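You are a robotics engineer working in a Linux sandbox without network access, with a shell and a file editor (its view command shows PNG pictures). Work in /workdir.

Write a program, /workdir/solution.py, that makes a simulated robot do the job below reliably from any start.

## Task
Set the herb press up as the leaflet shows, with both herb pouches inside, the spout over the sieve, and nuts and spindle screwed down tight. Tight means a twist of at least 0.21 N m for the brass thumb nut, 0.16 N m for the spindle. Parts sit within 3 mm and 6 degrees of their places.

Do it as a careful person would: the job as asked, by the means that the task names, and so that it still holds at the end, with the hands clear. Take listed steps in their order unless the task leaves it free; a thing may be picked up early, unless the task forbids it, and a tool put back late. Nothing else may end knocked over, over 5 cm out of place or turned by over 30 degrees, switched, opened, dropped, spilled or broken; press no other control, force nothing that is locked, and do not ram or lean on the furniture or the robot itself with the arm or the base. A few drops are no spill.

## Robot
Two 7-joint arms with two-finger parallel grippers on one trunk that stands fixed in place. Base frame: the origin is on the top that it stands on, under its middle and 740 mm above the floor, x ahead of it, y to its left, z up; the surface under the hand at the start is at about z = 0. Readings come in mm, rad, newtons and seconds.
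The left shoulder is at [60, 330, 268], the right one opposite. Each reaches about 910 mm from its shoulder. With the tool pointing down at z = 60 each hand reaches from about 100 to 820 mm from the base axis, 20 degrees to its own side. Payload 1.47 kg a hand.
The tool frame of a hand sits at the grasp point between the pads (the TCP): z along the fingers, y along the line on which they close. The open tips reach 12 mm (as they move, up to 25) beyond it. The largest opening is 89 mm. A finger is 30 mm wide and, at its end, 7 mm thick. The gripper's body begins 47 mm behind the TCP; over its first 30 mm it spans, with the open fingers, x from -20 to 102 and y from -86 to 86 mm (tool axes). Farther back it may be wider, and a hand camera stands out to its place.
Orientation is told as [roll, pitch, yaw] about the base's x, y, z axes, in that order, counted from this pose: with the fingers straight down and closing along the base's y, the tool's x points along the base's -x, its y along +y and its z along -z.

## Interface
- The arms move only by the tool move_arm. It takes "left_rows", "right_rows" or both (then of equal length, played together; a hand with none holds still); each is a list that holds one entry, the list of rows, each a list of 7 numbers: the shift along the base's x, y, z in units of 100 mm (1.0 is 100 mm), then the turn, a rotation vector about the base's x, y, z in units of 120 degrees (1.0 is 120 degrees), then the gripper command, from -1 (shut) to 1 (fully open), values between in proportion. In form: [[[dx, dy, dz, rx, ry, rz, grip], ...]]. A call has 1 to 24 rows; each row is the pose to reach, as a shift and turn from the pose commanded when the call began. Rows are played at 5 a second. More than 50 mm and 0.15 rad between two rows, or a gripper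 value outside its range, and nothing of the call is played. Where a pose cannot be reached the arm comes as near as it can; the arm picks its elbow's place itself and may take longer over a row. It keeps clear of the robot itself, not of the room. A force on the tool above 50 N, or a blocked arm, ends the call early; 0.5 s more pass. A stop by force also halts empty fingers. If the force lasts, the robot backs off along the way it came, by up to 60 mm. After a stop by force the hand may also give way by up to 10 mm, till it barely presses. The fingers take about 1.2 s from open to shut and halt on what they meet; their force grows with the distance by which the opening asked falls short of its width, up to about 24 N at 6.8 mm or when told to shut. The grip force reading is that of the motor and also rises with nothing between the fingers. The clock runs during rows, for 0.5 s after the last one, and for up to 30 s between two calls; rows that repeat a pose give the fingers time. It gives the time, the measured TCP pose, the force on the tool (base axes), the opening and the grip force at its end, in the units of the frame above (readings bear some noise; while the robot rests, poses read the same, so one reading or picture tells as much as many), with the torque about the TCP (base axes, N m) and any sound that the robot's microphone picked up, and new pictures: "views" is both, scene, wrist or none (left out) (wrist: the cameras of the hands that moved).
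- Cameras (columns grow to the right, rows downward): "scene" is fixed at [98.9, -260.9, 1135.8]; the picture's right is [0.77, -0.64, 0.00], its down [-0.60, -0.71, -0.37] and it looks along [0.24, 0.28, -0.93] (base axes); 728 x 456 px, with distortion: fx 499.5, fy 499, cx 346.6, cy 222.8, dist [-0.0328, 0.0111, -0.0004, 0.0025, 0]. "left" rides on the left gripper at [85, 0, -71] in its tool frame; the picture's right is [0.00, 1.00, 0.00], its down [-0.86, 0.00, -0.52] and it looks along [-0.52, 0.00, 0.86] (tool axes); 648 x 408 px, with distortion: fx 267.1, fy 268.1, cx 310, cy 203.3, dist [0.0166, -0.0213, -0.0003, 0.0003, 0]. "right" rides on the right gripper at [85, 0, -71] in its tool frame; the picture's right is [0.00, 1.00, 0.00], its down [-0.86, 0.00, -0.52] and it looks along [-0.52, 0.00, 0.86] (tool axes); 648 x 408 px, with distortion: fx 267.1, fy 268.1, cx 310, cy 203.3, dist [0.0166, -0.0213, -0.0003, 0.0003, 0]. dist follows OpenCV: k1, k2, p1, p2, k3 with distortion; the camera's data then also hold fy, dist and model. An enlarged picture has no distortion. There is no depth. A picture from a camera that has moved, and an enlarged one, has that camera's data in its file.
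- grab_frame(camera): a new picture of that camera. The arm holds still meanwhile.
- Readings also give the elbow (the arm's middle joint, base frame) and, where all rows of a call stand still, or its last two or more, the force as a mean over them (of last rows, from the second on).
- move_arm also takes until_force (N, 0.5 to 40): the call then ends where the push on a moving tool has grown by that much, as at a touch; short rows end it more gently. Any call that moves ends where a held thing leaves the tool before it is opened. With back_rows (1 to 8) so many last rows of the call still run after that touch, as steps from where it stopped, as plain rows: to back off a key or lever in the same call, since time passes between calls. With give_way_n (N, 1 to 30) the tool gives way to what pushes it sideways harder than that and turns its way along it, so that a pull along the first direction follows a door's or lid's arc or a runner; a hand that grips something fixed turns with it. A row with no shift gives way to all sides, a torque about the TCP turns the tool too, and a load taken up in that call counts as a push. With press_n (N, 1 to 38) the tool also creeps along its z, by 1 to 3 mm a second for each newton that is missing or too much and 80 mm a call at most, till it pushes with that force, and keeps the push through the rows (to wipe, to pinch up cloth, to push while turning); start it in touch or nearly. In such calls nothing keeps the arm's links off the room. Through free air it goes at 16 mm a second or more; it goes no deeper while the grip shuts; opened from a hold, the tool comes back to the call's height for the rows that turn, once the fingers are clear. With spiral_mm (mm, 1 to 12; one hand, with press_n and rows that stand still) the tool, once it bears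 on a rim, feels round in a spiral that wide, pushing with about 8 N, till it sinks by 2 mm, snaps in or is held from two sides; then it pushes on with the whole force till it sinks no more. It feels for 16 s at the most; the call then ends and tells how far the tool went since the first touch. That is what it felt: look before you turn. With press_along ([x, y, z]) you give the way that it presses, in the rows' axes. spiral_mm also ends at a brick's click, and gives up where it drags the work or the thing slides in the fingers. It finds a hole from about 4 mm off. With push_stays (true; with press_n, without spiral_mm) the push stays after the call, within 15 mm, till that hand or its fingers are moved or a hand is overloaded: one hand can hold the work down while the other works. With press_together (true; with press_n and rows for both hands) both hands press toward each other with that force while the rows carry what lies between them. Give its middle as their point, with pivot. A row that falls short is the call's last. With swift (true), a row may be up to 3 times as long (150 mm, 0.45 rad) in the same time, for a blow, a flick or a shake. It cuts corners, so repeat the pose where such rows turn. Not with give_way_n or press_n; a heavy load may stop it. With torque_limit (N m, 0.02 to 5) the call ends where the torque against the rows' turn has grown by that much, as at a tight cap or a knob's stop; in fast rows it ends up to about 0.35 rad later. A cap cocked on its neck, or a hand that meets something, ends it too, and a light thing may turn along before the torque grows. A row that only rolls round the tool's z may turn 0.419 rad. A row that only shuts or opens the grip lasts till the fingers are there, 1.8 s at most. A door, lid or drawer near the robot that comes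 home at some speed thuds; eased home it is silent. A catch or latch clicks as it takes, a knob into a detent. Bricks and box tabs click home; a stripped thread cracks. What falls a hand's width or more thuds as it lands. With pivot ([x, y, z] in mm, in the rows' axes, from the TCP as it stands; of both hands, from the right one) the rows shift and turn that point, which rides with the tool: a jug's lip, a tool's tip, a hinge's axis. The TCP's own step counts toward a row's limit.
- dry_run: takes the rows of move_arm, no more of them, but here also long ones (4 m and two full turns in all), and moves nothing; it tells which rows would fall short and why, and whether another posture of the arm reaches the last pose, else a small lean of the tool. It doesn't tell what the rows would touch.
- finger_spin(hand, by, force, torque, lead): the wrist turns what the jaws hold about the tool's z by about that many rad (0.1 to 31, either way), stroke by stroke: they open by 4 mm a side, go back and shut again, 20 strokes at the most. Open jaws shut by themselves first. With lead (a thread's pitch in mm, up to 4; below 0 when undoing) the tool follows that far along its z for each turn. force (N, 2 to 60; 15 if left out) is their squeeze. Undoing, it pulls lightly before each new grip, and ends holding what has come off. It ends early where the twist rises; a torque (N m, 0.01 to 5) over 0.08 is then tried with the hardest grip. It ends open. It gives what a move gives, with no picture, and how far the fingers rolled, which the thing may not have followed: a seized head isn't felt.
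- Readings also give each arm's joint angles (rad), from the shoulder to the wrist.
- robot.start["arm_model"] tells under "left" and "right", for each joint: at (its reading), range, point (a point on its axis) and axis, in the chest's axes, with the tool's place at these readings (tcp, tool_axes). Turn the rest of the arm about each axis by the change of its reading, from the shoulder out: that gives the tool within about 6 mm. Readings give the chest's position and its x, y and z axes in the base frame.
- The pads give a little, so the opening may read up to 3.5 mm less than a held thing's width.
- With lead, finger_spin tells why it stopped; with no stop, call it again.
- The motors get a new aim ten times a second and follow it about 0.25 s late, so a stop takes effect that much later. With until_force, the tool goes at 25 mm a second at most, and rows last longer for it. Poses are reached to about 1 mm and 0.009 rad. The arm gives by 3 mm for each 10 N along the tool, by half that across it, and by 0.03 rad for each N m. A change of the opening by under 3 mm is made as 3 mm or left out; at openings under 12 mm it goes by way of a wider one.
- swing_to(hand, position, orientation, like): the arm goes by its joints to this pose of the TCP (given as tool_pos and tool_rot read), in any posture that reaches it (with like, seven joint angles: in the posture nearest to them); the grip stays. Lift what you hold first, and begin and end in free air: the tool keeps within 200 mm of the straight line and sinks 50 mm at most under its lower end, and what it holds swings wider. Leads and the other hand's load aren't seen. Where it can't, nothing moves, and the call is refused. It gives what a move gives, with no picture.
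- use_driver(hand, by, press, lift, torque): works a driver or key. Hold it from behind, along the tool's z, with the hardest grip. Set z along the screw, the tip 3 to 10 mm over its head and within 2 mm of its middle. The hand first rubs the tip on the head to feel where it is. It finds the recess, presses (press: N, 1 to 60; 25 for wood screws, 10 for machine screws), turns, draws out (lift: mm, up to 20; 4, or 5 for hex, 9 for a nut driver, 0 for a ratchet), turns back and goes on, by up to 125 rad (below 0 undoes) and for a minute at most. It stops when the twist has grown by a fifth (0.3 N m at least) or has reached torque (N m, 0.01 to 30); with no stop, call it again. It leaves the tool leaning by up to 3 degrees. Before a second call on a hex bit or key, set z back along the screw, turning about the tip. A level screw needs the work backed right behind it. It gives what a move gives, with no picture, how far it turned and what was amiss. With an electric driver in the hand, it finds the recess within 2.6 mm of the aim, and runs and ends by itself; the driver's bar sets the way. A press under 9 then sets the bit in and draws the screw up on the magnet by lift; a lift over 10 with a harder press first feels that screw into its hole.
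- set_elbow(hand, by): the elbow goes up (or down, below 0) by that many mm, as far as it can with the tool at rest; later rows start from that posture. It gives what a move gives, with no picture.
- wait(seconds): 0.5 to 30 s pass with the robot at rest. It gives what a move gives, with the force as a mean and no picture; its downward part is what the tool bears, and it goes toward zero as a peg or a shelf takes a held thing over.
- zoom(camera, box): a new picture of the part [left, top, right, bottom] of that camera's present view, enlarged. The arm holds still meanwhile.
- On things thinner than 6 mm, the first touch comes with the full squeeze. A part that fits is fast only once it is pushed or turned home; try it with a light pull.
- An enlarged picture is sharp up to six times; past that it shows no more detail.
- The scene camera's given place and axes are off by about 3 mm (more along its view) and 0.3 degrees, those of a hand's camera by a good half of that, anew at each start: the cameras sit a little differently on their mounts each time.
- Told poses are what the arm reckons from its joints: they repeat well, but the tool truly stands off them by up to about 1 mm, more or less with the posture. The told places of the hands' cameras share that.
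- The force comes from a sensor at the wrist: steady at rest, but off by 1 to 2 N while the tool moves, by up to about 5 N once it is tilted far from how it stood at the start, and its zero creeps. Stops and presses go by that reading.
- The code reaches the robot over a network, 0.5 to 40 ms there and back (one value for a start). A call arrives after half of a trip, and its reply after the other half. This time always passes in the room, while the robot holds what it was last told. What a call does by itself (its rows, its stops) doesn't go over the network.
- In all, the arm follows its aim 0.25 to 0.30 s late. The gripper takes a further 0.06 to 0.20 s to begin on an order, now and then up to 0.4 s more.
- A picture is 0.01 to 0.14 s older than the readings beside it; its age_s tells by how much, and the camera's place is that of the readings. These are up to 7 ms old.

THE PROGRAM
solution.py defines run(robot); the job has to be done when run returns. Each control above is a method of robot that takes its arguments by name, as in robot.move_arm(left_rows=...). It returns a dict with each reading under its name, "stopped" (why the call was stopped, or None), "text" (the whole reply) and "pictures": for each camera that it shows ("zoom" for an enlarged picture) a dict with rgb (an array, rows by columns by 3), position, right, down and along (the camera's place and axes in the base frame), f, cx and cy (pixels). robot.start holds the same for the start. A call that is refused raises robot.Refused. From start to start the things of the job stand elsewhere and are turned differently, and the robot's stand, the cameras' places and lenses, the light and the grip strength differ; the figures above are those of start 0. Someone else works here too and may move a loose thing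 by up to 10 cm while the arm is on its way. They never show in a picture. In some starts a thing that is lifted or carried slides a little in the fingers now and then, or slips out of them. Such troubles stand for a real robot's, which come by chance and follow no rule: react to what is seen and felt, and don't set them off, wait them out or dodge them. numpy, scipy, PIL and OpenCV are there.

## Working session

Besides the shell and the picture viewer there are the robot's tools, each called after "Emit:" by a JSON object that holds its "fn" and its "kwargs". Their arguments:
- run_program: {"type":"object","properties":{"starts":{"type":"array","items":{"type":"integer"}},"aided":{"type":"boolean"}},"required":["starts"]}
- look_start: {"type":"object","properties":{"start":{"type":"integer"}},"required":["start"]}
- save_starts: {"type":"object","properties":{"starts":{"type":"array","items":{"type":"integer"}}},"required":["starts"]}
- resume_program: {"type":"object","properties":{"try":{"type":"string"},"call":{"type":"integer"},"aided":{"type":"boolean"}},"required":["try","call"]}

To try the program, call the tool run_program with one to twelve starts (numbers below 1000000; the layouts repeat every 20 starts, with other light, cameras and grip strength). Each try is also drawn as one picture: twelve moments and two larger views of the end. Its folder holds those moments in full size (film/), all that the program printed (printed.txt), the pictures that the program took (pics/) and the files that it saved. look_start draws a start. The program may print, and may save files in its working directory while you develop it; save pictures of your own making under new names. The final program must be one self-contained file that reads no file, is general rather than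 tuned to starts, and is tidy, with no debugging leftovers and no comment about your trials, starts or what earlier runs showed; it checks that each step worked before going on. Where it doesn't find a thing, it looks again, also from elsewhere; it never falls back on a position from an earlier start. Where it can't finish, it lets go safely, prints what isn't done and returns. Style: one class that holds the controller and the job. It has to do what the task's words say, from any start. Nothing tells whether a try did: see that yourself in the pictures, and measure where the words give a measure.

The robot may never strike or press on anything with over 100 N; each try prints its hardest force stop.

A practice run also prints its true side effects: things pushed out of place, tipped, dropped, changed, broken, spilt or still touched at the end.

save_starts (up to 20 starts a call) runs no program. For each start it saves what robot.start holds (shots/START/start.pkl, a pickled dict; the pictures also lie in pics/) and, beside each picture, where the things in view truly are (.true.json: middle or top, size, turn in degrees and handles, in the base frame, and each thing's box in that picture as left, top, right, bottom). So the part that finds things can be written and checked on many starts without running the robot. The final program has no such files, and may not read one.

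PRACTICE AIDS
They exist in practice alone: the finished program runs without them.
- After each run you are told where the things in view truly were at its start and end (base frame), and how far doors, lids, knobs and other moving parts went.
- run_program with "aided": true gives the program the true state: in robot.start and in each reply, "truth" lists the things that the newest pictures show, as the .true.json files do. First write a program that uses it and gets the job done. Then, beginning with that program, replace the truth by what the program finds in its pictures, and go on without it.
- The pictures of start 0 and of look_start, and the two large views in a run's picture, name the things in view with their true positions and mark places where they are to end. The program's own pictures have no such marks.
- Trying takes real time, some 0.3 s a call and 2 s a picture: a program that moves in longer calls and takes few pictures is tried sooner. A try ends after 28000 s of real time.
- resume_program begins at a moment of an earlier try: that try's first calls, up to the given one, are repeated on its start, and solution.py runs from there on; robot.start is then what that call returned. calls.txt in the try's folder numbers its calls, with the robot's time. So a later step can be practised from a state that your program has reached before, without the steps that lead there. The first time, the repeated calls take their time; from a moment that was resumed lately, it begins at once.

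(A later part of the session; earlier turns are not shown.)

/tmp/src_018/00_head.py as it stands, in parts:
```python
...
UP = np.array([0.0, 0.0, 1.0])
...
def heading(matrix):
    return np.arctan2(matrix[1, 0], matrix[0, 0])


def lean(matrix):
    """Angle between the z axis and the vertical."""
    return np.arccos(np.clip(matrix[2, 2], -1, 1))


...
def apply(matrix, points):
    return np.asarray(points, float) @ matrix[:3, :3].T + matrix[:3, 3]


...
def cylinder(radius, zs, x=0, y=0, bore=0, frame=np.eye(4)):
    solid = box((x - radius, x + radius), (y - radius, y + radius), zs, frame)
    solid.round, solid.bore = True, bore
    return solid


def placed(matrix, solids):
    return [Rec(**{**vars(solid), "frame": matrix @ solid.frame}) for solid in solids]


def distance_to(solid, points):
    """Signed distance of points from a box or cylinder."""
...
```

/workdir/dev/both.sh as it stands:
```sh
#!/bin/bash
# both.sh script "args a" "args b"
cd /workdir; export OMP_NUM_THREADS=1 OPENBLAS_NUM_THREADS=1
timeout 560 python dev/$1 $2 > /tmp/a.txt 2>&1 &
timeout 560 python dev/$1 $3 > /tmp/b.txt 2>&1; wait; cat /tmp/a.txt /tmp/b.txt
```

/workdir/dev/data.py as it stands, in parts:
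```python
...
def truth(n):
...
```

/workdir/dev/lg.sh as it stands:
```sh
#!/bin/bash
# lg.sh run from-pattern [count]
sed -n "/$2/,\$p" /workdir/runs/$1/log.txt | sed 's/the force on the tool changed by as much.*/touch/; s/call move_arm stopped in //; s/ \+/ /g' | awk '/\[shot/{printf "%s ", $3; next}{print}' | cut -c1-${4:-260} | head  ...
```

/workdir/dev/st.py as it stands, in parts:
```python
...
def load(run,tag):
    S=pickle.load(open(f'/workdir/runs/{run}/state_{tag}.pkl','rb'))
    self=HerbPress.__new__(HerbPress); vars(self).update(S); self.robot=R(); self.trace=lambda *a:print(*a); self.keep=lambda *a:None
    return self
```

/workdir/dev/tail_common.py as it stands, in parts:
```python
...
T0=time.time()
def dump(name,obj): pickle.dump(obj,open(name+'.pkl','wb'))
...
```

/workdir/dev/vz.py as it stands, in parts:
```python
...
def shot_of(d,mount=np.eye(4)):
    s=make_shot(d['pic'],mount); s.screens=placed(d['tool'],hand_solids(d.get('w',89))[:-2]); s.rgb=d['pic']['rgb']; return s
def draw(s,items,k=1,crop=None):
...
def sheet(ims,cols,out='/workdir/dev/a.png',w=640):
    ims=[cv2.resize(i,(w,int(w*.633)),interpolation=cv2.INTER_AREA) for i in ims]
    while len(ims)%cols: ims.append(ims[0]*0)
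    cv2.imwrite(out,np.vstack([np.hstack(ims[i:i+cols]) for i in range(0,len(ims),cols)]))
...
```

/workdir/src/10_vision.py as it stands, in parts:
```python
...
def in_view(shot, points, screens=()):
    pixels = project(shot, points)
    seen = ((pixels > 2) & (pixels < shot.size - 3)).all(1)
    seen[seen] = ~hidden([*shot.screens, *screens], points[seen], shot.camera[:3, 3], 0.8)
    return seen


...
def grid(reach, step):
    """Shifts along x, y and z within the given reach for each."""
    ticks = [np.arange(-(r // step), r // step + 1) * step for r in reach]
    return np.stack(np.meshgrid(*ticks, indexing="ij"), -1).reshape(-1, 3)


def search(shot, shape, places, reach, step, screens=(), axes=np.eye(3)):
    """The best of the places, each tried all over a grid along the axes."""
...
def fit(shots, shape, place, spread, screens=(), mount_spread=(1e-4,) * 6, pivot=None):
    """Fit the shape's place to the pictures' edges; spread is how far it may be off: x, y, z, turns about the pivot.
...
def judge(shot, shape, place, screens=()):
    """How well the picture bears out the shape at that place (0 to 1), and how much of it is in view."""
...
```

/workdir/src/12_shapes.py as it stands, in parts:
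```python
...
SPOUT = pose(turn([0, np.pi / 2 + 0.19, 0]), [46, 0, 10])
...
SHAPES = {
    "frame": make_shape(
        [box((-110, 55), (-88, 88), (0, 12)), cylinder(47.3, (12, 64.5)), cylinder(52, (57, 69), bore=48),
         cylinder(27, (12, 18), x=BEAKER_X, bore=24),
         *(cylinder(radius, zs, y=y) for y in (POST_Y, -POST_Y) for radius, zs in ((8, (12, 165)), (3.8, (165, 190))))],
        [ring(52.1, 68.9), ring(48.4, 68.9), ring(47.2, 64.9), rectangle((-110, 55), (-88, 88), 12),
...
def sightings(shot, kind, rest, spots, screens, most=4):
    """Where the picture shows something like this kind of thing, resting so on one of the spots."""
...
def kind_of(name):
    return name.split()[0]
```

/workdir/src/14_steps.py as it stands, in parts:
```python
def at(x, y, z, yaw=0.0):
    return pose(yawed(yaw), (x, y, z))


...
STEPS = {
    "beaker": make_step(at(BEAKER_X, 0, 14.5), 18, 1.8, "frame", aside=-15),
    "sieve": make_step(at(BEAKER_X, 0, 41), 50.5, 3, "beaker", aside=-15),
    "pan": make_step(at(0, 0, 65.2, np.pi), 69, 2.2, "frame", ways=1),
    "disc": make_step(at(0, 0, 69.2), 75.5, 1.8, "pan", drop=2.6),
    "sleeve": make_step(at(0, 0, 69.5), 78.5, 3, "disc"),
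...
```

View /workdir/dev/a.png

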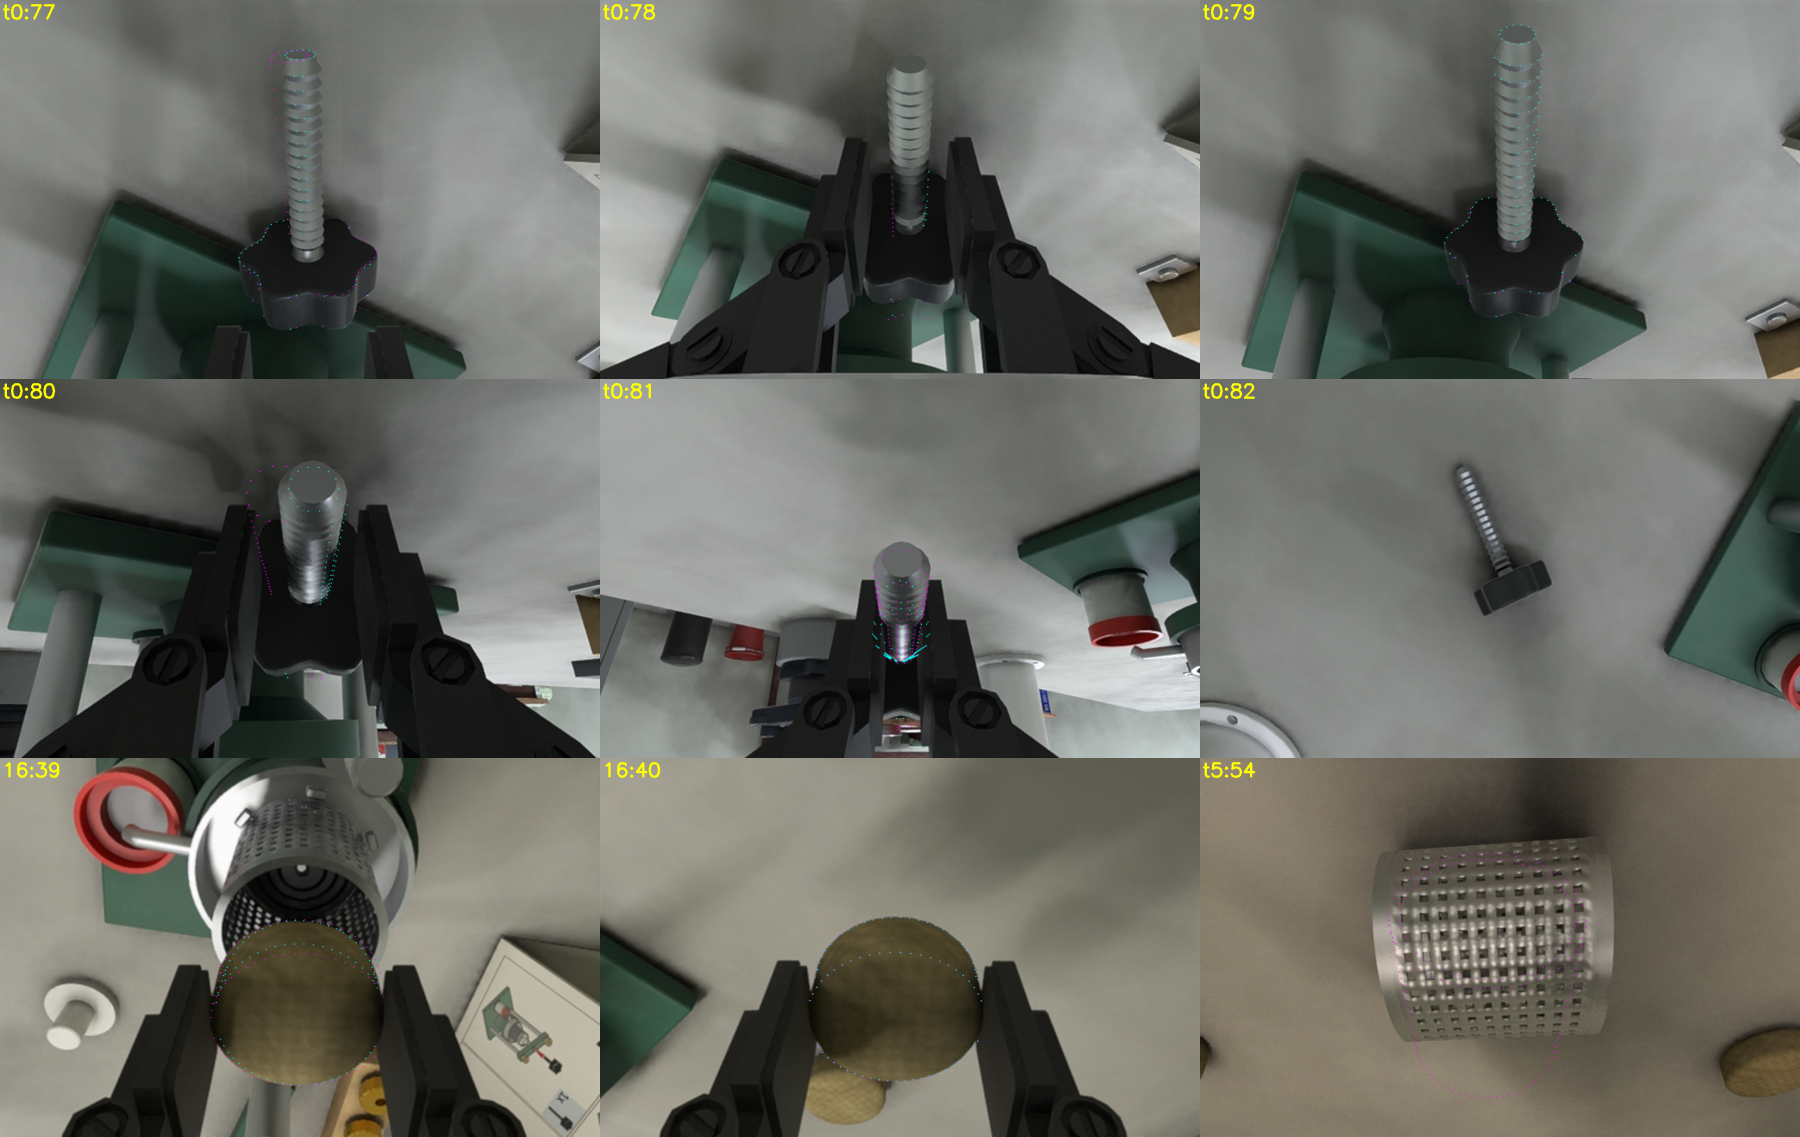

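```bash
cd /workdir; for s in 0 10 16 17 2 5 7 8 9 11 13; do echo "== $s $(grep -h 'seated pan' runs/019_start$s/log.txt | tr '\n' ' ' | sed 's/ \+/ /g')"; done; dev/lg.sh 019_start10 "STEP pan" 62 200; grep -n "74[5-9]\.\|75[0-3]\." runs/019_start11/calls.txt; ls runs/019_start11 | head -30; head -c 600 runs/019_start11/printed.txt
```

```text
== 0 281 seated pan [ 0.5 -0.22 0.28] [-0.02 -0.05 -0.02] 0.61 
== 10 193 seated pan [-0.45 0.59 0.38] [ 0.05 -0.2 0.03] 0.62 
== 16 200 seated pan [-0.57 -0.09 0.5 ] [0.18 0.05 0.06] 0.72 
== 17 234 seated pan [ 0.38 -0.29 0.18] [ 0.01 -0.19 0.62] 0.74 
== 2 166 seated pan [-0.89 -0.24 0.27] [-0.04 0.03 0.06] 0.67 
== 5 160 seated pan [-0.89 0.62 0.2 ] [-0.03 0.03 -0.45] 0.7 
== 7 204 seated pan [-0.62 -0.4 0.41] [-0.11 -0.05 0.25] 0.65 
== 8 312 seated pan [-0.2 0.14 0.22] [ 0.03 -0.03 0.53] 0.74 
== 9 223 seated pan [0.2 0.33 0.03] [-0.03 -0.08 -0.84] 0.72 
== 11 222 seated pan [0.99 0.47 0.45] [ 0.01 -0. 0.57] 0.69 
== 13 243 seated pan [ 0.3 -0.05 -0.05] [ 0.07 -0.12 0.25] 0.68 
159 STEP pan
159 take pan left 47 6 frame [ 0.38 -0.34 0. 2.74 0. 0.74 2.25] [0.8 0.14 0. 2.18 0. 0.82 2.37]
25 166 seen [311.39 198.85 -0.3 ] [ 0.87 -0.09 -0.37] 0.001 0.67
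26 171 seen [311.41 198.37 -0.33] [ 0.03 -0.48 -0.03] 0.001 0.65
174 grip 5.9 27.5 [-0.2 -0.2 0.1] [ 0.77 -1.76 0.22]
176 lifted 5.9 27.2 [-0.2 0.2 -1.2]
27 186 load [-0.87 1.48 0.05] [-0.13 0.13 -0.24] 0.57
186 frame [-0.08 -1.12 0.09] 0.71
188 row 9 (left hand): touch
191 down [0. 0. 0.] [ 0.35 -0.51 0.05] [-0.1 0.1 0.3] 5.9
193 let go 16.7 [-0.3 0.3 -0.1]
28 193 frame [0.08 0.01 0.03] 0.77
193 seated pan [-0.45 0.59 0.38] [ 0.05 -0.2 0.03] 0.62
193 STEP disc
193 take disc left 49 47 None [-0.46 -0.54 0.45 2.83 0.11 1.08 2.63] [ 0.24 -0.01 0. 2.4 -0.18 1.02 2.71]
29 204 seen [274.4 359.58 -0.28] [ 0.11 1.46 -0.27] 0.0 0.84
30 209 seen [274.69 359.23 -0.47] [ 0.28 -0.35 -0.19] 0.0 0.81
211 grip 48.1 27.0 [ 0.5 -0.1 0.4] [-0.35 -0.02 -0.21]
212 lifted 48.1 27.1 [ 0.5 0.1 -0.2]
31 217 load [-0.07 0.04 0.06] [-0.08 -0.03 -0.02] 0.85
220 row 24 (left hand): touch
225 down [0. 0. 0.] [-0.15 -0.17 -0.29] [0.7 0.2 0.7] 48.1
227 let go 52.7 [ 0.5 -0.1 -0.2]
227 take disc left 52 12 frame [ 0.16 -0.19 0. 2.63 -0. 0.7 2.17] [0.87 0.06 0. 2.29 0. 0.8 1.92]
32 232 seen [409.6 275.02 -0.11] [0.19 0.38 0.03] 0.003 0.85
33 237 seen [409.73 274.76 -0.18] [ 0.13 -0.26 -0.07] 0.003 0.87
239 grip 48.8 27.1 [-0.2 0.2 0.1] [-0.85 -0.55 0.84]
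240 lifted 48.8 26.7 [-0.2 0.1 -0.3]
34 250 load [-0.15 -0.03 -0.04] [ 0.13 -0.06 -0. ] 0.83
250 frame [-0.18 0.4 0.39] 0.77
255 down [ 0.45 -0.59 0. ] [ 0.64 -0.72 0.53] [-0.5 0. -0.2] 48.8
258 let go 52.7 [-0.3 0.1 0.1]
35 258 frame [-0.01 -0.31 0.27] 0.76
258 seated disc [-0.81 -0.42 0.11] [-0.17 0.33 0. ] 0.87
258 STEP sleeve
258 take sleeve left 45 19 frame [ 0.49 -0.06 0. 2.38 0. 0.82 1.89] [ 0.87 -0. 0. 2.25 0. 0.9 1.92]
36 264 seen [424.63 133.68 0.74] [ 0.61 -0.32 0.7 ] 0.0 0.87
37 269 seen [424.57 133.39 0.18] [-0.05 -0.28 -0.56] 0.001 0.84
271 grip 57.6 27.7 [-0.3 0.1 0. ] [-0.54 -0.09 0.13]
272 lifted 57.6 27.3 [-0.3 0.1 -0.9]
38 280 load [ 0.23 -0.19 0.36] [ 0.19 0.19 -0. ] 0.83
280 frame [-0.06 0.06 -0.14] 0.72
283 row 10 (left hand): touch
285 down [-0.81 -0.43 0. ] [-0.65 -0.7 5.3 ] [-0.2 0.3 0.4] 57.6
287 row 13 (left hand): touch
290 down [ 0.19 -0.43 0. ] [ 0.25 -0.1 0.7 ] [0. 0. 0.] 57.6
293 let go 68.8 [-0.3 0.2 0. ]
39 293 frame [-0.15 0.09 0.17] 0.75
293 seated sleeve [-0.23 -0.86 0.28] [-0.23 0.24 0. ] 0.82
293 STEP pouch 1
293 take pouch 1 left 19 30 frame [ 0.11 0.42 0. 1.84 -0. 0.88 2.56] [ 0.87 -0.04 0. 2.21 0. 0.97 2.27]
40 301 seen [615.23 270.21 0.41] [1.05 2.45 0.34] 0.0 0.7
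41 306 seen [615.15 270.75 0.3 ] [-0.08 0.53 -0.11] 0.0 0.67
308 grip 46.1 8.9 [-0.7 0.3 2.4] [-1.03 -0.41 1.13]
310 lifted 46.1 8.9 [-0.2 0.2 -0.5]
42 319 alternative 0.53 0.57 [-0.02 -0.35 -0.46]
319 load [-1.96 -0.05 1.09] [ 0.18 0.97 -0. ] 0.53
319 frame [ 0.27 -0.07 -0.03] 0.75
324 down [-0.23 -0.86 0. ] [-0.12 -0.95 -0.19] [-0.2 0.1 -0.2] 46.1
328 let go 57.2 [-0.2 0.1 -0.2]
43 328 frame [-0.05 0.15 -0.02] 0.78
328 seated pouch 1 28 28
463:463 745.7 s move_arm
464:464 747.3 s move_arm
465:465 747.3 s zoom
466:466 749.0 s move_arm
467:467 750.5 s wait
468:468 752.0 s move_arm
469:469 753.0 s move_arm
calls.txt
film
film.png
kept.pkl
log.txt
pics
printed.txt
solution.py
state_beaker.pkl
state_crossbar.pkl
state_disc.pkl
state_nut 1.pkl
state_nut 2.pkl
state_pan.pkl
state_plunger.pkl
state_pouch 1.pkl
state_pouch 2.pkl
state_sieve.pkl
state_sleeve.pkl
state_spindle.pkl
state_tighten nut 1.pkl
state_tighten nut 2.pkl
state_tighten spindle.pkl
disc: the right arm was stopped on its way
disc: the right arm was stopped on its way
plunger: it is no longer where it was
plunger: the fingers did not close on it
The herb press is set up and screwed down tight.
real 5361
```

```bash
cd /workdir; cat > dev/an25.py <<'E'
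exec(open('/workdir/dev/vz.py').read())
for run in sys.argv[1:]:
    K=pickle.load(open(f'/workdir/runs/{run}/kept.pkl','rb')); out=[]
    for i,d in enumerate(K):
        P=d['places']
        if 'pan' not in P or P['pan'][2,3]<50: continue
        s=shot_of(d,d['mount']); seat=P['frame']@STEPS['pan'].seat
        scr=[x for n,Q in P.items() if n!='pan' and n!='leaflet' for x in placed(Q,SHAPES[kind_of(n)].solids)]
        if d['held']: scr+=placed(d['tool']@d['held']['place'],SHAPES[kind_of(d['held']['name'])].solids)
        tip=apply(seat@SPOUT,[[0,0,20]])
        if not in_view(s,tip,scr).all() or np.linalg.norm(s.camera[:3,3]-tip)>330: continue
        sh=SHAPES['pan']
        p=search(s,sh,[P['pan']@at(0,0,0,a) for a in np.arange(-.14,.15,.02)],(2,2,0),1,scr); p=fit([s],sh,p,(1,1,.5,.01,.01,.05),scr)
        off=np.linalg.inv(seat)@p
        out.append(f"{i}:{d['held']['name'] if d['held'] else '-'}:{np.degrees(heading(off)):.1f}({judge(s,sh,p,scr)[0]:.1f})")
    print(run,' '.join(out)); del K
E
dev/both.sh an25.py "019_start10 019_start0" "019_start11 019_start13"
```

```text
019_start10 28:-:6.2(0.7) 38:sleeve:6.0(0.8) 39:-:5.6(0.7) 42:pouch 1:6.2(0.8) 43:-:6.0(0.8) 46:pouch 2:6.0(0.7) 47:-:5.5(0.7) 53:plunger:5.6(0.8) 54:-:5.8(0.8) 60:crossbar:6.2(0.7) 61:-:6.3(0.8) 65:-:5.3(0.8) 67:-:4.1(0.8) 71:-:5.1(0.9) 72:-:4.9(0.8) 76:spindle:-2.0(0.7) 95:-:5.1(0.8) 96:-:4.9(0.8)
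019_start0 37:-:-4.2(0.7) 44:sleeve:-2.2(0.8) 45:-:-1.9(0.8) 48:pouch 1:-2.0(0.7) 49:-:-2.2(0.7) 52:pouch 2:-2.1(0.7) 53:-:-2.4(0.7) 59:plunger:-3.1(0.8) 60:-:-3.4(0.8) 63:crossbar:-4.0(0.7) 64:-:-3.4(0.8) 68:-:-3.6(0.7) 69:-:-3.4(0.7) 74:-:-3.0(0.8) 75:-:-3.1(0.8) 81:spindle:5.9(0.7) 100:-:-3.3(0.8) 101:-:-3.4(0.8)
019_start11 28:-:0.9(0.7) 82:disc:2.7(0.7) 83:-:3.5(0.7) 86:sleeve:3.3(0.7) 87:-:3.9(0.7) 90:pouch 1:3.6(0.7) 91:-:3.9(0.7) 94:pouch 2:3.6(0.8) 95:-:3.6(0.8) 109:plunger:3.8(0.7) 110:-:3.6(0.7) 116:crossbar:3.9(0.8) 117:-:3.6(0.8) 121:-:2.1(0.7) 122:-:1.8(0.8) 123:-:2.8(0.9) 127:-:2.9(0.8) 128:-:2.7(0.8) 129:-:4.6(0.8) 136:-:2.3(0.8) 138:-:2.2(0.8)
019_start13 34:-:-1.3(0.7) 44:sleeve:-2.7(0.8) 45:-:-2.7(0.7) 48:pouch 1:-2.5(0.7) 49:-:-2.6(0.7) 52:pouch 2:-2.9(0.7) 53:-:-2.6(0.7) 61:plunger:-2.5(0.8) 62:-:-2.4(0.7) 65:crossbar:-1.2(0.7) 66:-:-0.7(0.8) 70:-:-2.6(0.7) 71:-:-2.7(0.8) 75:nut 2:-0.1(0.7) 76:-:-1.6(0.7) 77:-:-1.7(0.7) 84:spindle:-0.7(0.8) 87:-:-2.5(0.8)
```

```bash
cd /workdir; cat > dev/an26.py <<'E'
exec(open('/workdir/dev/vz.py').read())
wrap=lambda a:(a+180)%360-180
for n in map(int,sys.argv[1:]):
    K=pickle.load(open(f'/workdir/runs/019_start{n}/kept.pkl','rb')); out=[]
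    t=[t for t in truth(n) if t['kind']=='pan'][0]; true=t['yaw']-np.pi/2; sh=SHAPES['pan']
    for i,d in enumerate(K):
        it=[p for m,p in d['items'] if m=='pan']
        if not it: continue
        P=d['places']; s=shot_of(d,d['mount']); p0=it[0]
        scr=[x for m,Q in P.items() if m!='pan' and m!='leaflet' for x in placed(Q,SHAPES[kind_of(m)].solids)] if not d['held'] else []
        t0=time.time()
        p=search(s,sh,[p0@at(0,0,0,a) for a in np.arange(-.16,.17,.02)],(2.1,2.1,0),.3,scr); p=fit([s],sh,p,(1.5,1.5,1,.01,.01,.05),scr)
        ref=true if p0[2,3]<20 else np.pi
        out.append(f"{i}{'H' if d['held'] else 'B' if p0[2,3]<20 else 'S'} {wrap(np.degrees(heading(p0)-ref)):.1f}({judge(s,sh,p0,scr)[0]:.2f})->{wrap(np.degrees(heading(p)-ref)):.1f}({judge(s,sh,p,scr)[0]:.2f})")
    print(n,' | '.join(out),round(time.time()-t0,1)); del K
E
dev/both.sh an26.py "0 10 16 17 2 5" "7 8 9 11 13"
```

```text
0 34B 92.3(0.67)->89.0(0.75) | 35B 92.6(0.64)->87.2(0.69) | 36H -0.1(0.55)->-3.1(0.63) | 37S 0.2(0.61)->-4.1(0.67) 0.2
10 25B 87.4(0.66)->90.9(0.77) | 26B 85.6(0.65)->90.9(0.73) | 27H 0.4(0.57)->6.4(0.69) | 28S -0.2(0.62)->5.6(0.73) 0.2
16 25B 90.8(0.74)->90.9(0.74) | 26B 90.7(0.68)->90.7(0.68) | 27H 0.0(0.68)->0.0(0.69) | 28S -0.3(0.72)->-0.3(0.71) 0.2
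17 25B 87.9(0.67)->88.9(0.70) | 26B 88.4(0.65)->91.7(0.70) | 27H 1.4(0.68)->1.8(0.68) | 28S 0.6(0.74)->0.9(0.74) 0.2
2 22B 89.1(0.70)->89.2(0.70) | 23B 88.8(0.65)->89.8(0.65) | 24H -0.1(0.51)->-0.1(0.52) | 25S 0.1(0.67)->-0.0(0.67) 0.2
5 22B 89.2(0.68)->88.7(0.69) | 23B 89.2(0.69)->89.3(0.69) | 24H -0.3(0.64)->-0.5(0.64) | 25S -0.3(0.70)->-0.4(0.71) 0.2
7 25B 89.0(0.68)->89.0(0.68) | 26B 89.0(0.61)->90.8(0.61) | 27H -0.8(0.62)->-1.1(0.63) | 28S 0.4(0.64)->2.5(0.63) 0.2
8 43B 87.8(0.70)->90.4(0.75) | 44B 87.6(0.69)->92.0(0.72) | 45H 1.2(0.65)->2.9(0.69) | 46S 0.4(0.75)->1.7(0.76) 0.2
9 25B 88.7(0.70)->89.5(0.69) | 26B 89.1(0.74)->90.5(0.76) | 29B 88.8(0.67)->88.3(0.69) | 30B 88.6(0.74)->89.8(0.75) | 31H -0.5(0.66)->-0.3(0.64) | 32S -0.8(0.72)->-0.8(0.72) 0.2
11 25B 87.4(0.70)->89.3(0.75) | 26B 87.4(0.67)->89.5(0.66) | 27H 0.9(0.60)->3.0(0.59) | 28S 0.8(0.69)->2.8(0.68) 0.2
13 27B 88.5(0.71)->90.6(0.73) | 28B 88.9(0.63)->90.7(0.70) | 31B 108.6(0.65)->107.9(0.64) | 32B 108.1(0.69)->108.1(0.69) | 33H 0.5(0.61)->-0.7(0.60) | 34S 0.2(0.69)->-0.9(0.69) 0.2
```

```bash
cd /workdir; cat > dev/an27.py <<'E'
exec(open('/workdir/dev/vz.py').read())
END={0:[(-2,-1),(2,-1)],10:[(0,0),(2,0)],16:[(-1,-1),(2,0)],17:[(0,1),None],2:[(0,1),(0,-2)],5:[(-1,-3),(-2,-1)],7:[(0,3),(-2,2)],8:[(-1,-3),None],9:[(-1,2),(2,-1)],11:[(-1,0),(-3,1)],13:[(-1,2),(-2,1)]}
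ims=[]
for n in map(int,sys.argv[1:]):
    K=pickle.load(open(f'/workdir/runs/019_start{n}/kept.pkl','rb'))
    for k in (1,2):
        i=max(i for i,d in enumerate(K) if d['held'] and d['held']['name']==f'pouch {k}'); d=K[i]; e=END[n][k-1]
        if e: print(n,k,d['hand'],'end in tool axes',(np.array([*e,0.])@d['tool'][:3,:3])[:2].round(1),'in hand',d['held']['place'][:3,3].round(1))
        if len(ims)<12:
            d=K[i+1]; s=shot_of(d,d['mount']); P=d['places']
            ims.append(draw(s,[(SHAPES['sleeve'],P['sleeve'])],2,crop=True))
    del K
sheet(ims,4,w=450)
E
python dev/an27.py 5 7 8 11 13 0 10 16 17 2 9
```

```text
5 1 right end in tool axes [-2.1 -2.4] in hand [ 0.4  0.  32.4]
5 2 right end in tool axes [ 0.1 -2.2] in hand [ 0.2  0.  32.7]
7 1 left end in tool axes [-3.   0.5] in hand [-1.3  0.  32.7]
7 2 left end in tool axes [-0.7  2.7] in hand [-0.1  0.  32.8]
8 1 right end in tool axes [-2.1 -2.4] in hand [ 0.5  0.  33.1]
11 1 right end in tool axes [ 0.2 -1. ] in hand [ 0.8  0.  32.9]
11 2 right end in tool axes [ 0.5 -3.1] in hand [ 0.7  0.  32.5]
13 1 left end in tool axes [-1.8  1.3] in hand [ 0.7  0.  32.9]
13 2 left end in tool axes [-1.9  1.2] in hand [ 0.8  0.  32.8]
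0 1 left end in tool axes [-0.6 -2.1] in hand [ 0.5  0.  32.8]
0 2 left end in tool axes [-1.3  1.8] in hand [-0.5  0.  32.8]
10 1 left end in tool axes [0. 0.] in hand [-0.2  0.  33.4]
10 2 left end in tool axes [-0.4  2. ] in hand [ 0.3  0.  32.2]
16 1 left end in tool axes [-0.8 -1.2] in hand [ 0.8  0.  32.7]
16 2 left end in tool axes [0.3 2. ] in hand [-1.6  0.  33.4]
17 1 right end in tool axes [ 1.  -0.2] in hand [ 0.7  0.  32.7]
2 1 left end in tool axes [-1.   0.2] in hand [ 0.6  0.  32.8]
2 2 left end in tool axes [ 2.  -0.3] in hand [ 0.8  0.  32. ]
9 1 left end in tool axes [-2.2 -0.1] in hand [ 0.4  0.  33.2]
9 2 left end in tool axes [ 1.9 -1.2] in hand [ 1.3  0.  33.7]
```

View /workdir/dev/a.png

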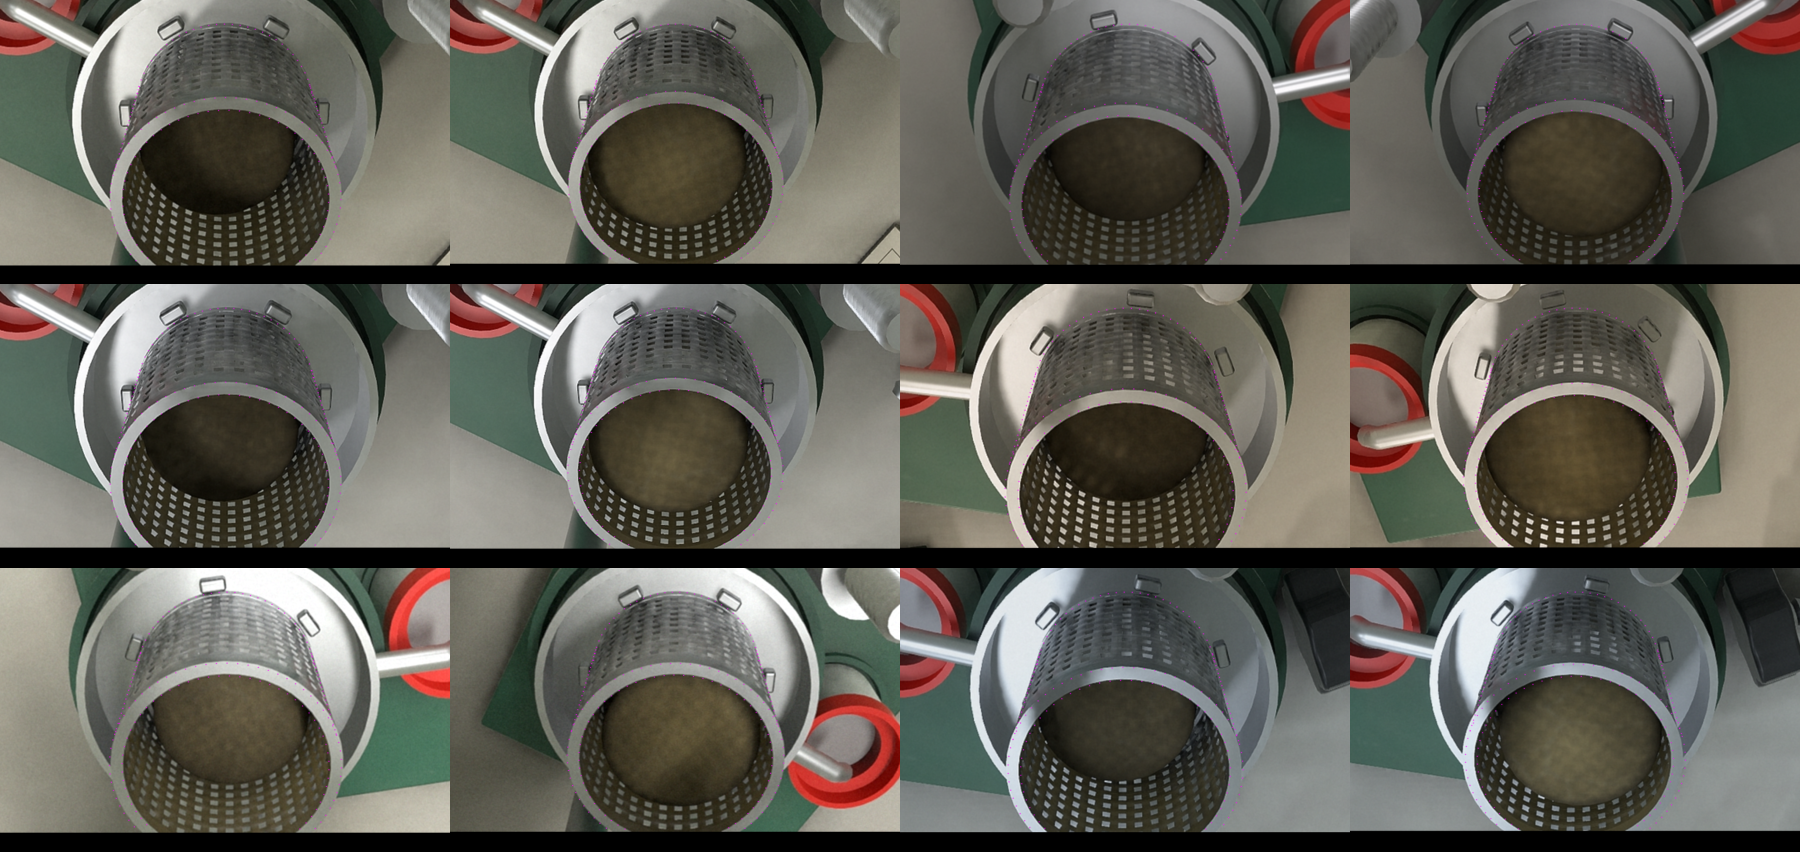

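```bash
cd /workdir; cp -r src /tmp/src_019; cat > dev/ly_set.py <<'E'
# shots of tumbled parts, with the place at which they were next seen from close by
exec(open('/workdir/dev/vz.py').read())
import os
out=[]
for run in sys.argv[2:]:
    K=pickle.load(open(f'/workdir/runs/{run}/kept.pkl','rb'))
    for j,d in enumerate(K):
        if not d['held']: continue
        name=d['held']['name']; kind=kind_of(name)
        # the last close sighting before this one
        prev=[(i,[p for m,p in K[i]['items'] if m in(name,'threaded')][-1]) for i in (j-2,) if not K[i]['held'] and any(m==name for m,p in K[i]['items'])]
        if not prev: continue
        i,P=prev[0]
        if P[2,3]>60: continue
        k=i-1
        while k>15 and not K[k]['held'] and not any(m!=name and m!='threaded' for m,p in K[k]['items']):
            if not K[k]['items']:
                e=K[k]; s=shot_of(e,e['mount']); c=apply(P,SHAPES[kind].middle)
                scr=[x for m,Q in e['places'].items() if m!=name for x in placed(Q,SHAPES[kind_of(m)].solids)]
                if in_view(s,apply(P,SHAPES[kind].bounds),scr).mean()>0.9:
                    out.append(dict(run=run,i=k,name=name,P=P,d=dict(e,places={m:Q for m,Q in K[i]['places'].items() if m!=name})))
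            elif any(np.linalg.norm((p-P)[:3,3])>45 for m,p in K[k]['items']): break
            k-=1
    del K
for o in out: print(o['run'],o['i'],o['name'],round(np.degrees(lean(o['P']))),end='; ')
pickle.dump(out,open(sys.argv[1],'wb'))
E
python dev/ly_set.py dev/lying.pkl 019_start0 019_start2 019_start5 019_start8 019_start9 019_start11 019_start13 019_start10 019_start17 019_start7 019_start16; ls runs; cat dev/t_tip.py
```

```text
019_start0 24 sieve 180; 019_start0 23 sieve 180; 019_start0 29 sieve 0; 019_start0 28 sieve 0; 019_start0 93 spindle 76; 019_start0 92 spindle 76; 019_start0 91 spindle 76; 019_start0 90 spindle 76; 019_start0 89 spindle 76; 019_start0 87 spindle 76; 019_start0 86 spindle 76; 019_start0 85 spindle 76; 019_start0 83 spindle 76; 019_start0 82 spindle 76; 019_start2 44 pouch 2 0; 019_start2 43 pouch 2 0; 019_start2 60 nut 1 90; 019_start2 59 nut 1 90; 019_start2 65 nut 1 180; 019_start2 64 nut 1 180; 019_start2 90 nut 2 0; 019_start2 89 nut 2 0; 019_start2 101 spindle 76; 019_start2 100 spindle 76; 019_start5 66 sleeve 90; 019_start5 65 sleeve 90; 019_start5 64 sleeve 90; 019_start5 63 sleeve 90; 019_start5 62 sleeve 90; 019_start5 60 sleeve 90; 019_start5 59 sleeve 90; 019_start5 58 sleeve 90; 019_start5 56 sleeve 90; 019_start5 55 sleeve 90; 019_start5 71 sleeve 0; 019_start5 70 sleeve 0; 019_start8 35 sieve 0; 019_start8 34 sieve 0; 019_start8 33 sieve 0; 019_start8 27 sieve 0; 019_start8 26 sieve 0; 019_start8 25 sieve 0; 019_start9 28 pan 0; 019_start9 27 pan 0; 019_start11 35 disc 180; 019_start11 34 disc 180; 019_start11 40 disc 90; 019_start11 39 disc 90; 019_start11 49 disc 180; 019_start11 48 disc 180; 019_start11 64 disc 90; 019_start11 63 disc 90; 019_start11 60 disc 90; 019_start11 57 disc 90; 019_start11 56 disc 90; 019_start11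 54 disc 90; 019_start11 53 disc 90; 019_start11 69 disc 180; 019_start11 68 disc 180; 019_start11 74 disc 90; 019_start11 73 disc 90; 019_start11 79 disc 0; 019_start11 78 disc 0; 019_start11 103 plunger 0; 019_start11 102 plunger 0; 019_start11 99 plunger 0; 019_start11 98 plunger 0; 019_start13 30 pan 0; 019_start13 29 pan 0; 019_start13 58 plunger 0; 019_start13 57 plunger 0; 019_start10 88 spindle 90; 019_start10 87 spindle 90; 019_start10 85 spindle 90; 019_start10 84 spindle 90; 019_start10 83 spindle 90; 019_start10 80 spindle 90; 019_start10 79 spindle 90; 019_start10 78 spindle 90; 019_start10 77 spindle 90; 019_start17 93 spindle 91; 019_start17 92 spindle 91; 019_start17 91 spindle 91; 019_start17 90 spindle 91; 019_start17 89 spindle 91; 019_start17 83 spindle 91; 019_start17 82 spindle 91; 019_start17 81 spindle 91; 019_start17 80 spindle 91; 019_start17 79 spindle 91; 019_start17 73 spindle 91; 019_start17 72 spindle 91; 019_start16 83 spindle 90; 019_start16 82 spindle 90; 019_start16 81 spindle 90; 019_start16 80 spindle 90; 019_start16 79 spindle 90; 019_start16 77 spindle 90; 019_start16 76 spindle 90; 019_start16 73 spindle 90; 019_start16 72 spindle 90; 002_start5
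003_start5
004_start19
005_start1
006_start0
006_start11
006_start12
006_start16
006_start3
006_start8
007_start0
007_start1
007_start11
007_start12
007_start16
007_start17
007_start2
007_start3
007_start4
007_start6
007_start8
007_start9
008_start0
009_start0
009_start1
009_start12
009_start6
010_start12
010_start14
010_start4
010_start6
011_start12
011_start14
011_start4
011_start6
012_start12
012_start14
012_start4
012_start6
013_start14
014_start14
015_start12
015_start14
015_start4
015_start6
016_start12
016_start14
016_start4
016_start6
017_start0
017_start10
017_start16
017_start17
017_start19
017_start3
018_start16
019_start0
019_start1
019_start10
019_start11
019_start13
019_start16
019_start17
019_start2
019_start5
019_start7
019_start8
019_start9
def truth_near(self,name):
    words={'pouch':'pouch','nut':'nut','pan':'pan'}.get(kind_of(name),kind_of(name))
    return [t for t in self.reading.get('truth',[]) if words in t['name']]
def do(self,name,plan):
    take,put=plan
    self.trace('take',name,take.hand,round(take.gap),round(put.gap),'tilt',round(np.degrees(lean(self.places[name]))),'->',round(np.degrees(lean(put.seat))),put.seat[:3,3])
    self.go(take.hand,np.vstack([take.joints,put.joints])); self.take(name,take); self.put(put)
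DATA=[]
def observe(self,name):
    spot=self.last_seen[name]*[1,1,0]; P=self.places.get(name)
    shot=self.look(self.hover(spot+self.rng.uniform(-40,40,3),(240,290)),spot[None],140)
    T=truth_near(self,name); DATA.append((name,shot.index,T,P)); dump('data',DATA)
    self.trace('TRUTH',name,[(t['centre'],t['tilt'],t['yaw']) for t in T])
    self.find([shot],[name],0.5,kind_of(name))
    if name not in self.places and P is not None and T and min(abs(t['tilt']-np.degrees(lean(P))) for t in T)<10: self.note(name,P)
    if name in self.places: self.look(shot.hand,apply(self.places[name],SHAPES[kind_of(name)].bounds),10)
def tip(self,name,tilt,ups=(4,8,14,24,40)):
    kind=kind_of(name); s=SHAPES[kind]
    for up in ups:
        rest=shifted(tipped(s.bounds,s.middle,np.radians(tilt)),up*UP); step=self.free_step(name,rest)
        for grasps in grasps_between(kind,self.places[name],rest):
            plans=self.plans(name,grasps,step,16)
            if plans and plans[0][0].gap>4:
                do(self,name,plans[0]); observe(self,name); return
    raise RuntimeError('no plan')
def run(robot):
    self=HerbPress(robot)
    try:
        self.survey()
        b=[t for t in robot.start['truth'] if 'beaker' in t['name']][0]['centre'][0]
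        todo={513:[('beaker',(90,180)),('sieve',(120,)),('disc',(120,))],
              346:[('sleeve',(90,180)),('nut 1',(120,)),('pouch 1',(120,))],
              674:[('plunger',(100,180)),('nut 1',(90,)),('sieve',(90,)),('pouch 1',(90,))],
              255:[('spindle',(180,)),('sieve',(62,)),('disc',(90,)),('plunger',(100,))]}[round(b)]
        for name,tilts in todo:
            try:
                self.recover()
                for tilt in tilts: tip(self,name,tilt)
                for _ in range(3):
                    if lean(self.places[name])<(2 if name=='spindle' else 0.2): break
                    plan=self.plan_relocation(name); require(plan,'no righting')
                    if abs(lean(plan[1].seat)-lean(self.places[name]))<0.1 and name=='disc': break
                    do(self,name,plan); observe(self,name)
            except (RuntimeError,KeyError) as e: self.trace('ERROR',name,repr(e))
    except Exception as e: print(traceback.format_exc()[-700:])
    dump('kept',KEPT); print('real',round(time.time()-T0))
```

```bash
cd /workdir; cat >> dev/ly_set.py <<'E'
K=pickle.load(open('/workdir/runs/019_start1/kept.pkl','rb')); P=K[43]['items'][0][1]
add=[('019_start1',K,'beaker',P,K[43]['places'],range(21,43))]
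K5=pickle.load(open('/workdir/runs/019_start5/kept.pkl','rb'))
add.append(('019_start5',K5,'sleeve',K5[67]['items'][0][1],K5[67]['places'],range(32,54)))
for run,K,name,P,places,ids in add:
    for k in ids:
        e=K[k]; s=shot_of(e,e['mount']); pl={m:Q for m,Q in places.items() if m!=name}
        if in_view(s,apply(P,SHAPES[name].bounds),[x for m,Q in pl.items() for x in placed(Q,SHAPES[kind_of(m)].solids)]).mean()>0.9:
            out.append(dict(run=run,i=k,name=name,P=P,d=dict(e,places=pl)))
out=[o for o in out if not(o['name']=='spindle' and o['run'][-2:] in('17','16') and o['i'] not in(72,73,81,82,83,92,93))]
pickle.dump(out,open(sys.argv[1],'wb')); print(len(out))
E
python dev/ly_set.py dev/lying.pkl 019_start0 019_start2 019_start5 019_start8 019_start9 019_start11 019_start13 019_start10 019_start17 019_start7 019_start16 | tail -c 20
cat > dev/ly_ev.py <<'E'
exec(open('/workdir/dev/vz.py').read())
D=pickle.load(open('/workdir/dev/'+(sys.argv[3] if len(sys.argv)>3 else 'lying.pkl'),'rb')); part=int(sys.argv[1]); only=sys.argv[2].split(',') if len(sys.argv)>2 and sys.argv[2]!='all' else None
D=[o for o in D if not only or kind_of(o['name']) in only]; h=(len(D)+1)//2; D=D[:h] if part==0 else D[h:]
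last=None; T0=time.time(); bad=0
for o in D:
    d=o['d']; s=shot_of(d,d['mount']); kind=kind_of(o['name']); sh=SHAPES[kind]; P=o['P']
    scr=[x for n,Q in d['places'].items() for x in placed(Q,SHAPES[kind_of(n)].solids)]+[cylinder(68,(0,90),60,y) for y in(330,-330)]
    bench=grid((380,720,0),3)+[380,40,0]
    for solid in scr: bench=bench[distance_to(solid,bench+5*UP)>10]
    F=[x for r in sh.rests for x in sightings(s,kind,r,bench,scr)]
    def right(p):
        a=p[:3,2]@P[:3,2]; a=abs(a) if kind in('sleeve','pouch','disc') or kind=='nut' and abs(P[2,2])>.9 else a
        return np.linalg.norm(apply(p,sh.middle)-apply(P,sh.middle))<7 and a>(0.95 if kind=='spindle' else 0.98)
    g=max([x.score for x in F if right(x.place)],default=0); w=max([x.score for x in F if not right(x.place)],default=0)
    key=(o['run'][4:],o['name'],round(np.degrees(lean(P))))
    if key!=last: print('\n',*key,end=': '); last=key
    flag='!' if g<0.5 or w>g else ''; bad+=bool(flag)
    print(f"{o['i']}={g:.2f}/{w:.2f}{flag}",end=' ',flush=True)
print('\nbad',bad,'of',len(D),round(time.time()-T0),'s')
E
dev/both.sh ly_ev.py 0 1
```

```text
 72 spindle 90; 114

 start0 sieve 180: 24=0.79/0.37 23=0.75/0.55 
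 start0 sieve 0: 29=0.86/0.43 28=0.81/0.57 
 start0 spindle 76: 93=0.80/0.49 92=0.84/0.55 91=0.68/0.39 90=0.00/0.53! 89=0.86/0.48 87=0.78/0.58 86=0.80/0.46 85=0.84/0.38 83=0.51/0.40 82=0.67/0.45 
 start2 pouch 2 0: 44=0.79/0.22 43=0.85/0.26 
 start2 nut 1 90: 60=0.56/0.21 59=0.00/0.70! 
 start2 nut 1 180: 65=0.70/0.23 64=0.81/0.12 
 start2 nut 2 0: 90=0.76/0.30 89=0.79/0.15 
 start2 spindle 76: 101=0.67/0.37 100=0.80/0.52 
 start5 sleeve 90: 66=0.78/0.40 65=0.61/0.58 64=0.00/0.65! 63=0.00/0.63! 62=0.84/0.38 60=0.64/0.59 59=0.64/0.55 58=0.82/0.51 56=0.42/0.32! 55=0.77/0.39 
 start5 sleeve 0: 71=0.88/0.19 70=0.87/0.21 
 start8 sieve 0: 35=0.74/0.72 34=0.73/0.69 33=0.76/0.56 27=0.76/0.73 26=0.72/0.67 25=0.78/0.52 
 start9 pan 0: 28=0.78/0.00 27=0.76/0.00 
 start11 disc 180: 35=0.85/0.07 34=0.75/0.34 
 start11 disc 90: 40=0.59/0.00 39=0.66/0.00 
 start11 disc 180: 49=0.83/0.26 48=0.83/0.34 
 start11 disc 90: 64=0.60/0.00 63=0.60/0.00 60=0.79/0.53 57=0.00/0.28! 56=0.00/0.30! 54=0.46/0.00! 53=0.70/0.27 
bad 8 of 57 71 s

 start11 disc 180: 69=0.80/0.10 68=0.87/0.28 
 start11 disc 90: 74=0.57/0.00 73=0.75/0.39 
 start11 disc 0: 79=0.85/0.33 78=0.76/0.40 
 start11 plunger 0: 103=0.86/0.47 102=0.91/0.78 99=0.85/0.40 98=0.79/0.67 
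 start13 pan 0: 30=0.73/0.00 29=0.69/0.00 
 start13 plunger 0: 58=0.79/0.30 57=0.82/0.66 
 start10 spindle 90: 88=0.47/0.35! 87=0.65/0.49 85=0.00/0.47! 84=0.59/0.57 83=0.70/0.52 80=0.47/0.30! 79=0.00/0.45! 78=0.44/0.38! 77=0.63/0.50 
 start17 spindle 91: 93=0.51/0.28 92=0.68/0.34 83=0.46/0.27! 82=0.73/0.32 81=0.60/0.50 73=0.53/0.28 72=0.67/0.45 
 start16 spindle 90: 83=0.66/0.35 82=0.71/0.50 81=0.56/0.46 73=0.54/0.51 72=0.66/0.57 
 start1 beaker 90: 21=0.76/0.42 22=0.00/0.53! 25=0.53/0.31 28=0.00/0.58! 31=0.00/0.39! 34=0.66/0.42 40=0.00/0.36! 41=0.69/0.34 42=0.67/0.24 
 start5 sleeve 90: 32=0.71/0.29 33=0.46/0.22! 36=0.62/0.57 37=0.70/0.63 39=0.81/0.58 40=0.00/0.66! 41=0.00/0.65! 42=0.53/0.67! 43=0.43/0.42! 46=0.00/0.67! 47=0.00/0.72! 52=0.60/0.56 53=0.39/0.43! 
bad 18 of 57 88 s
```

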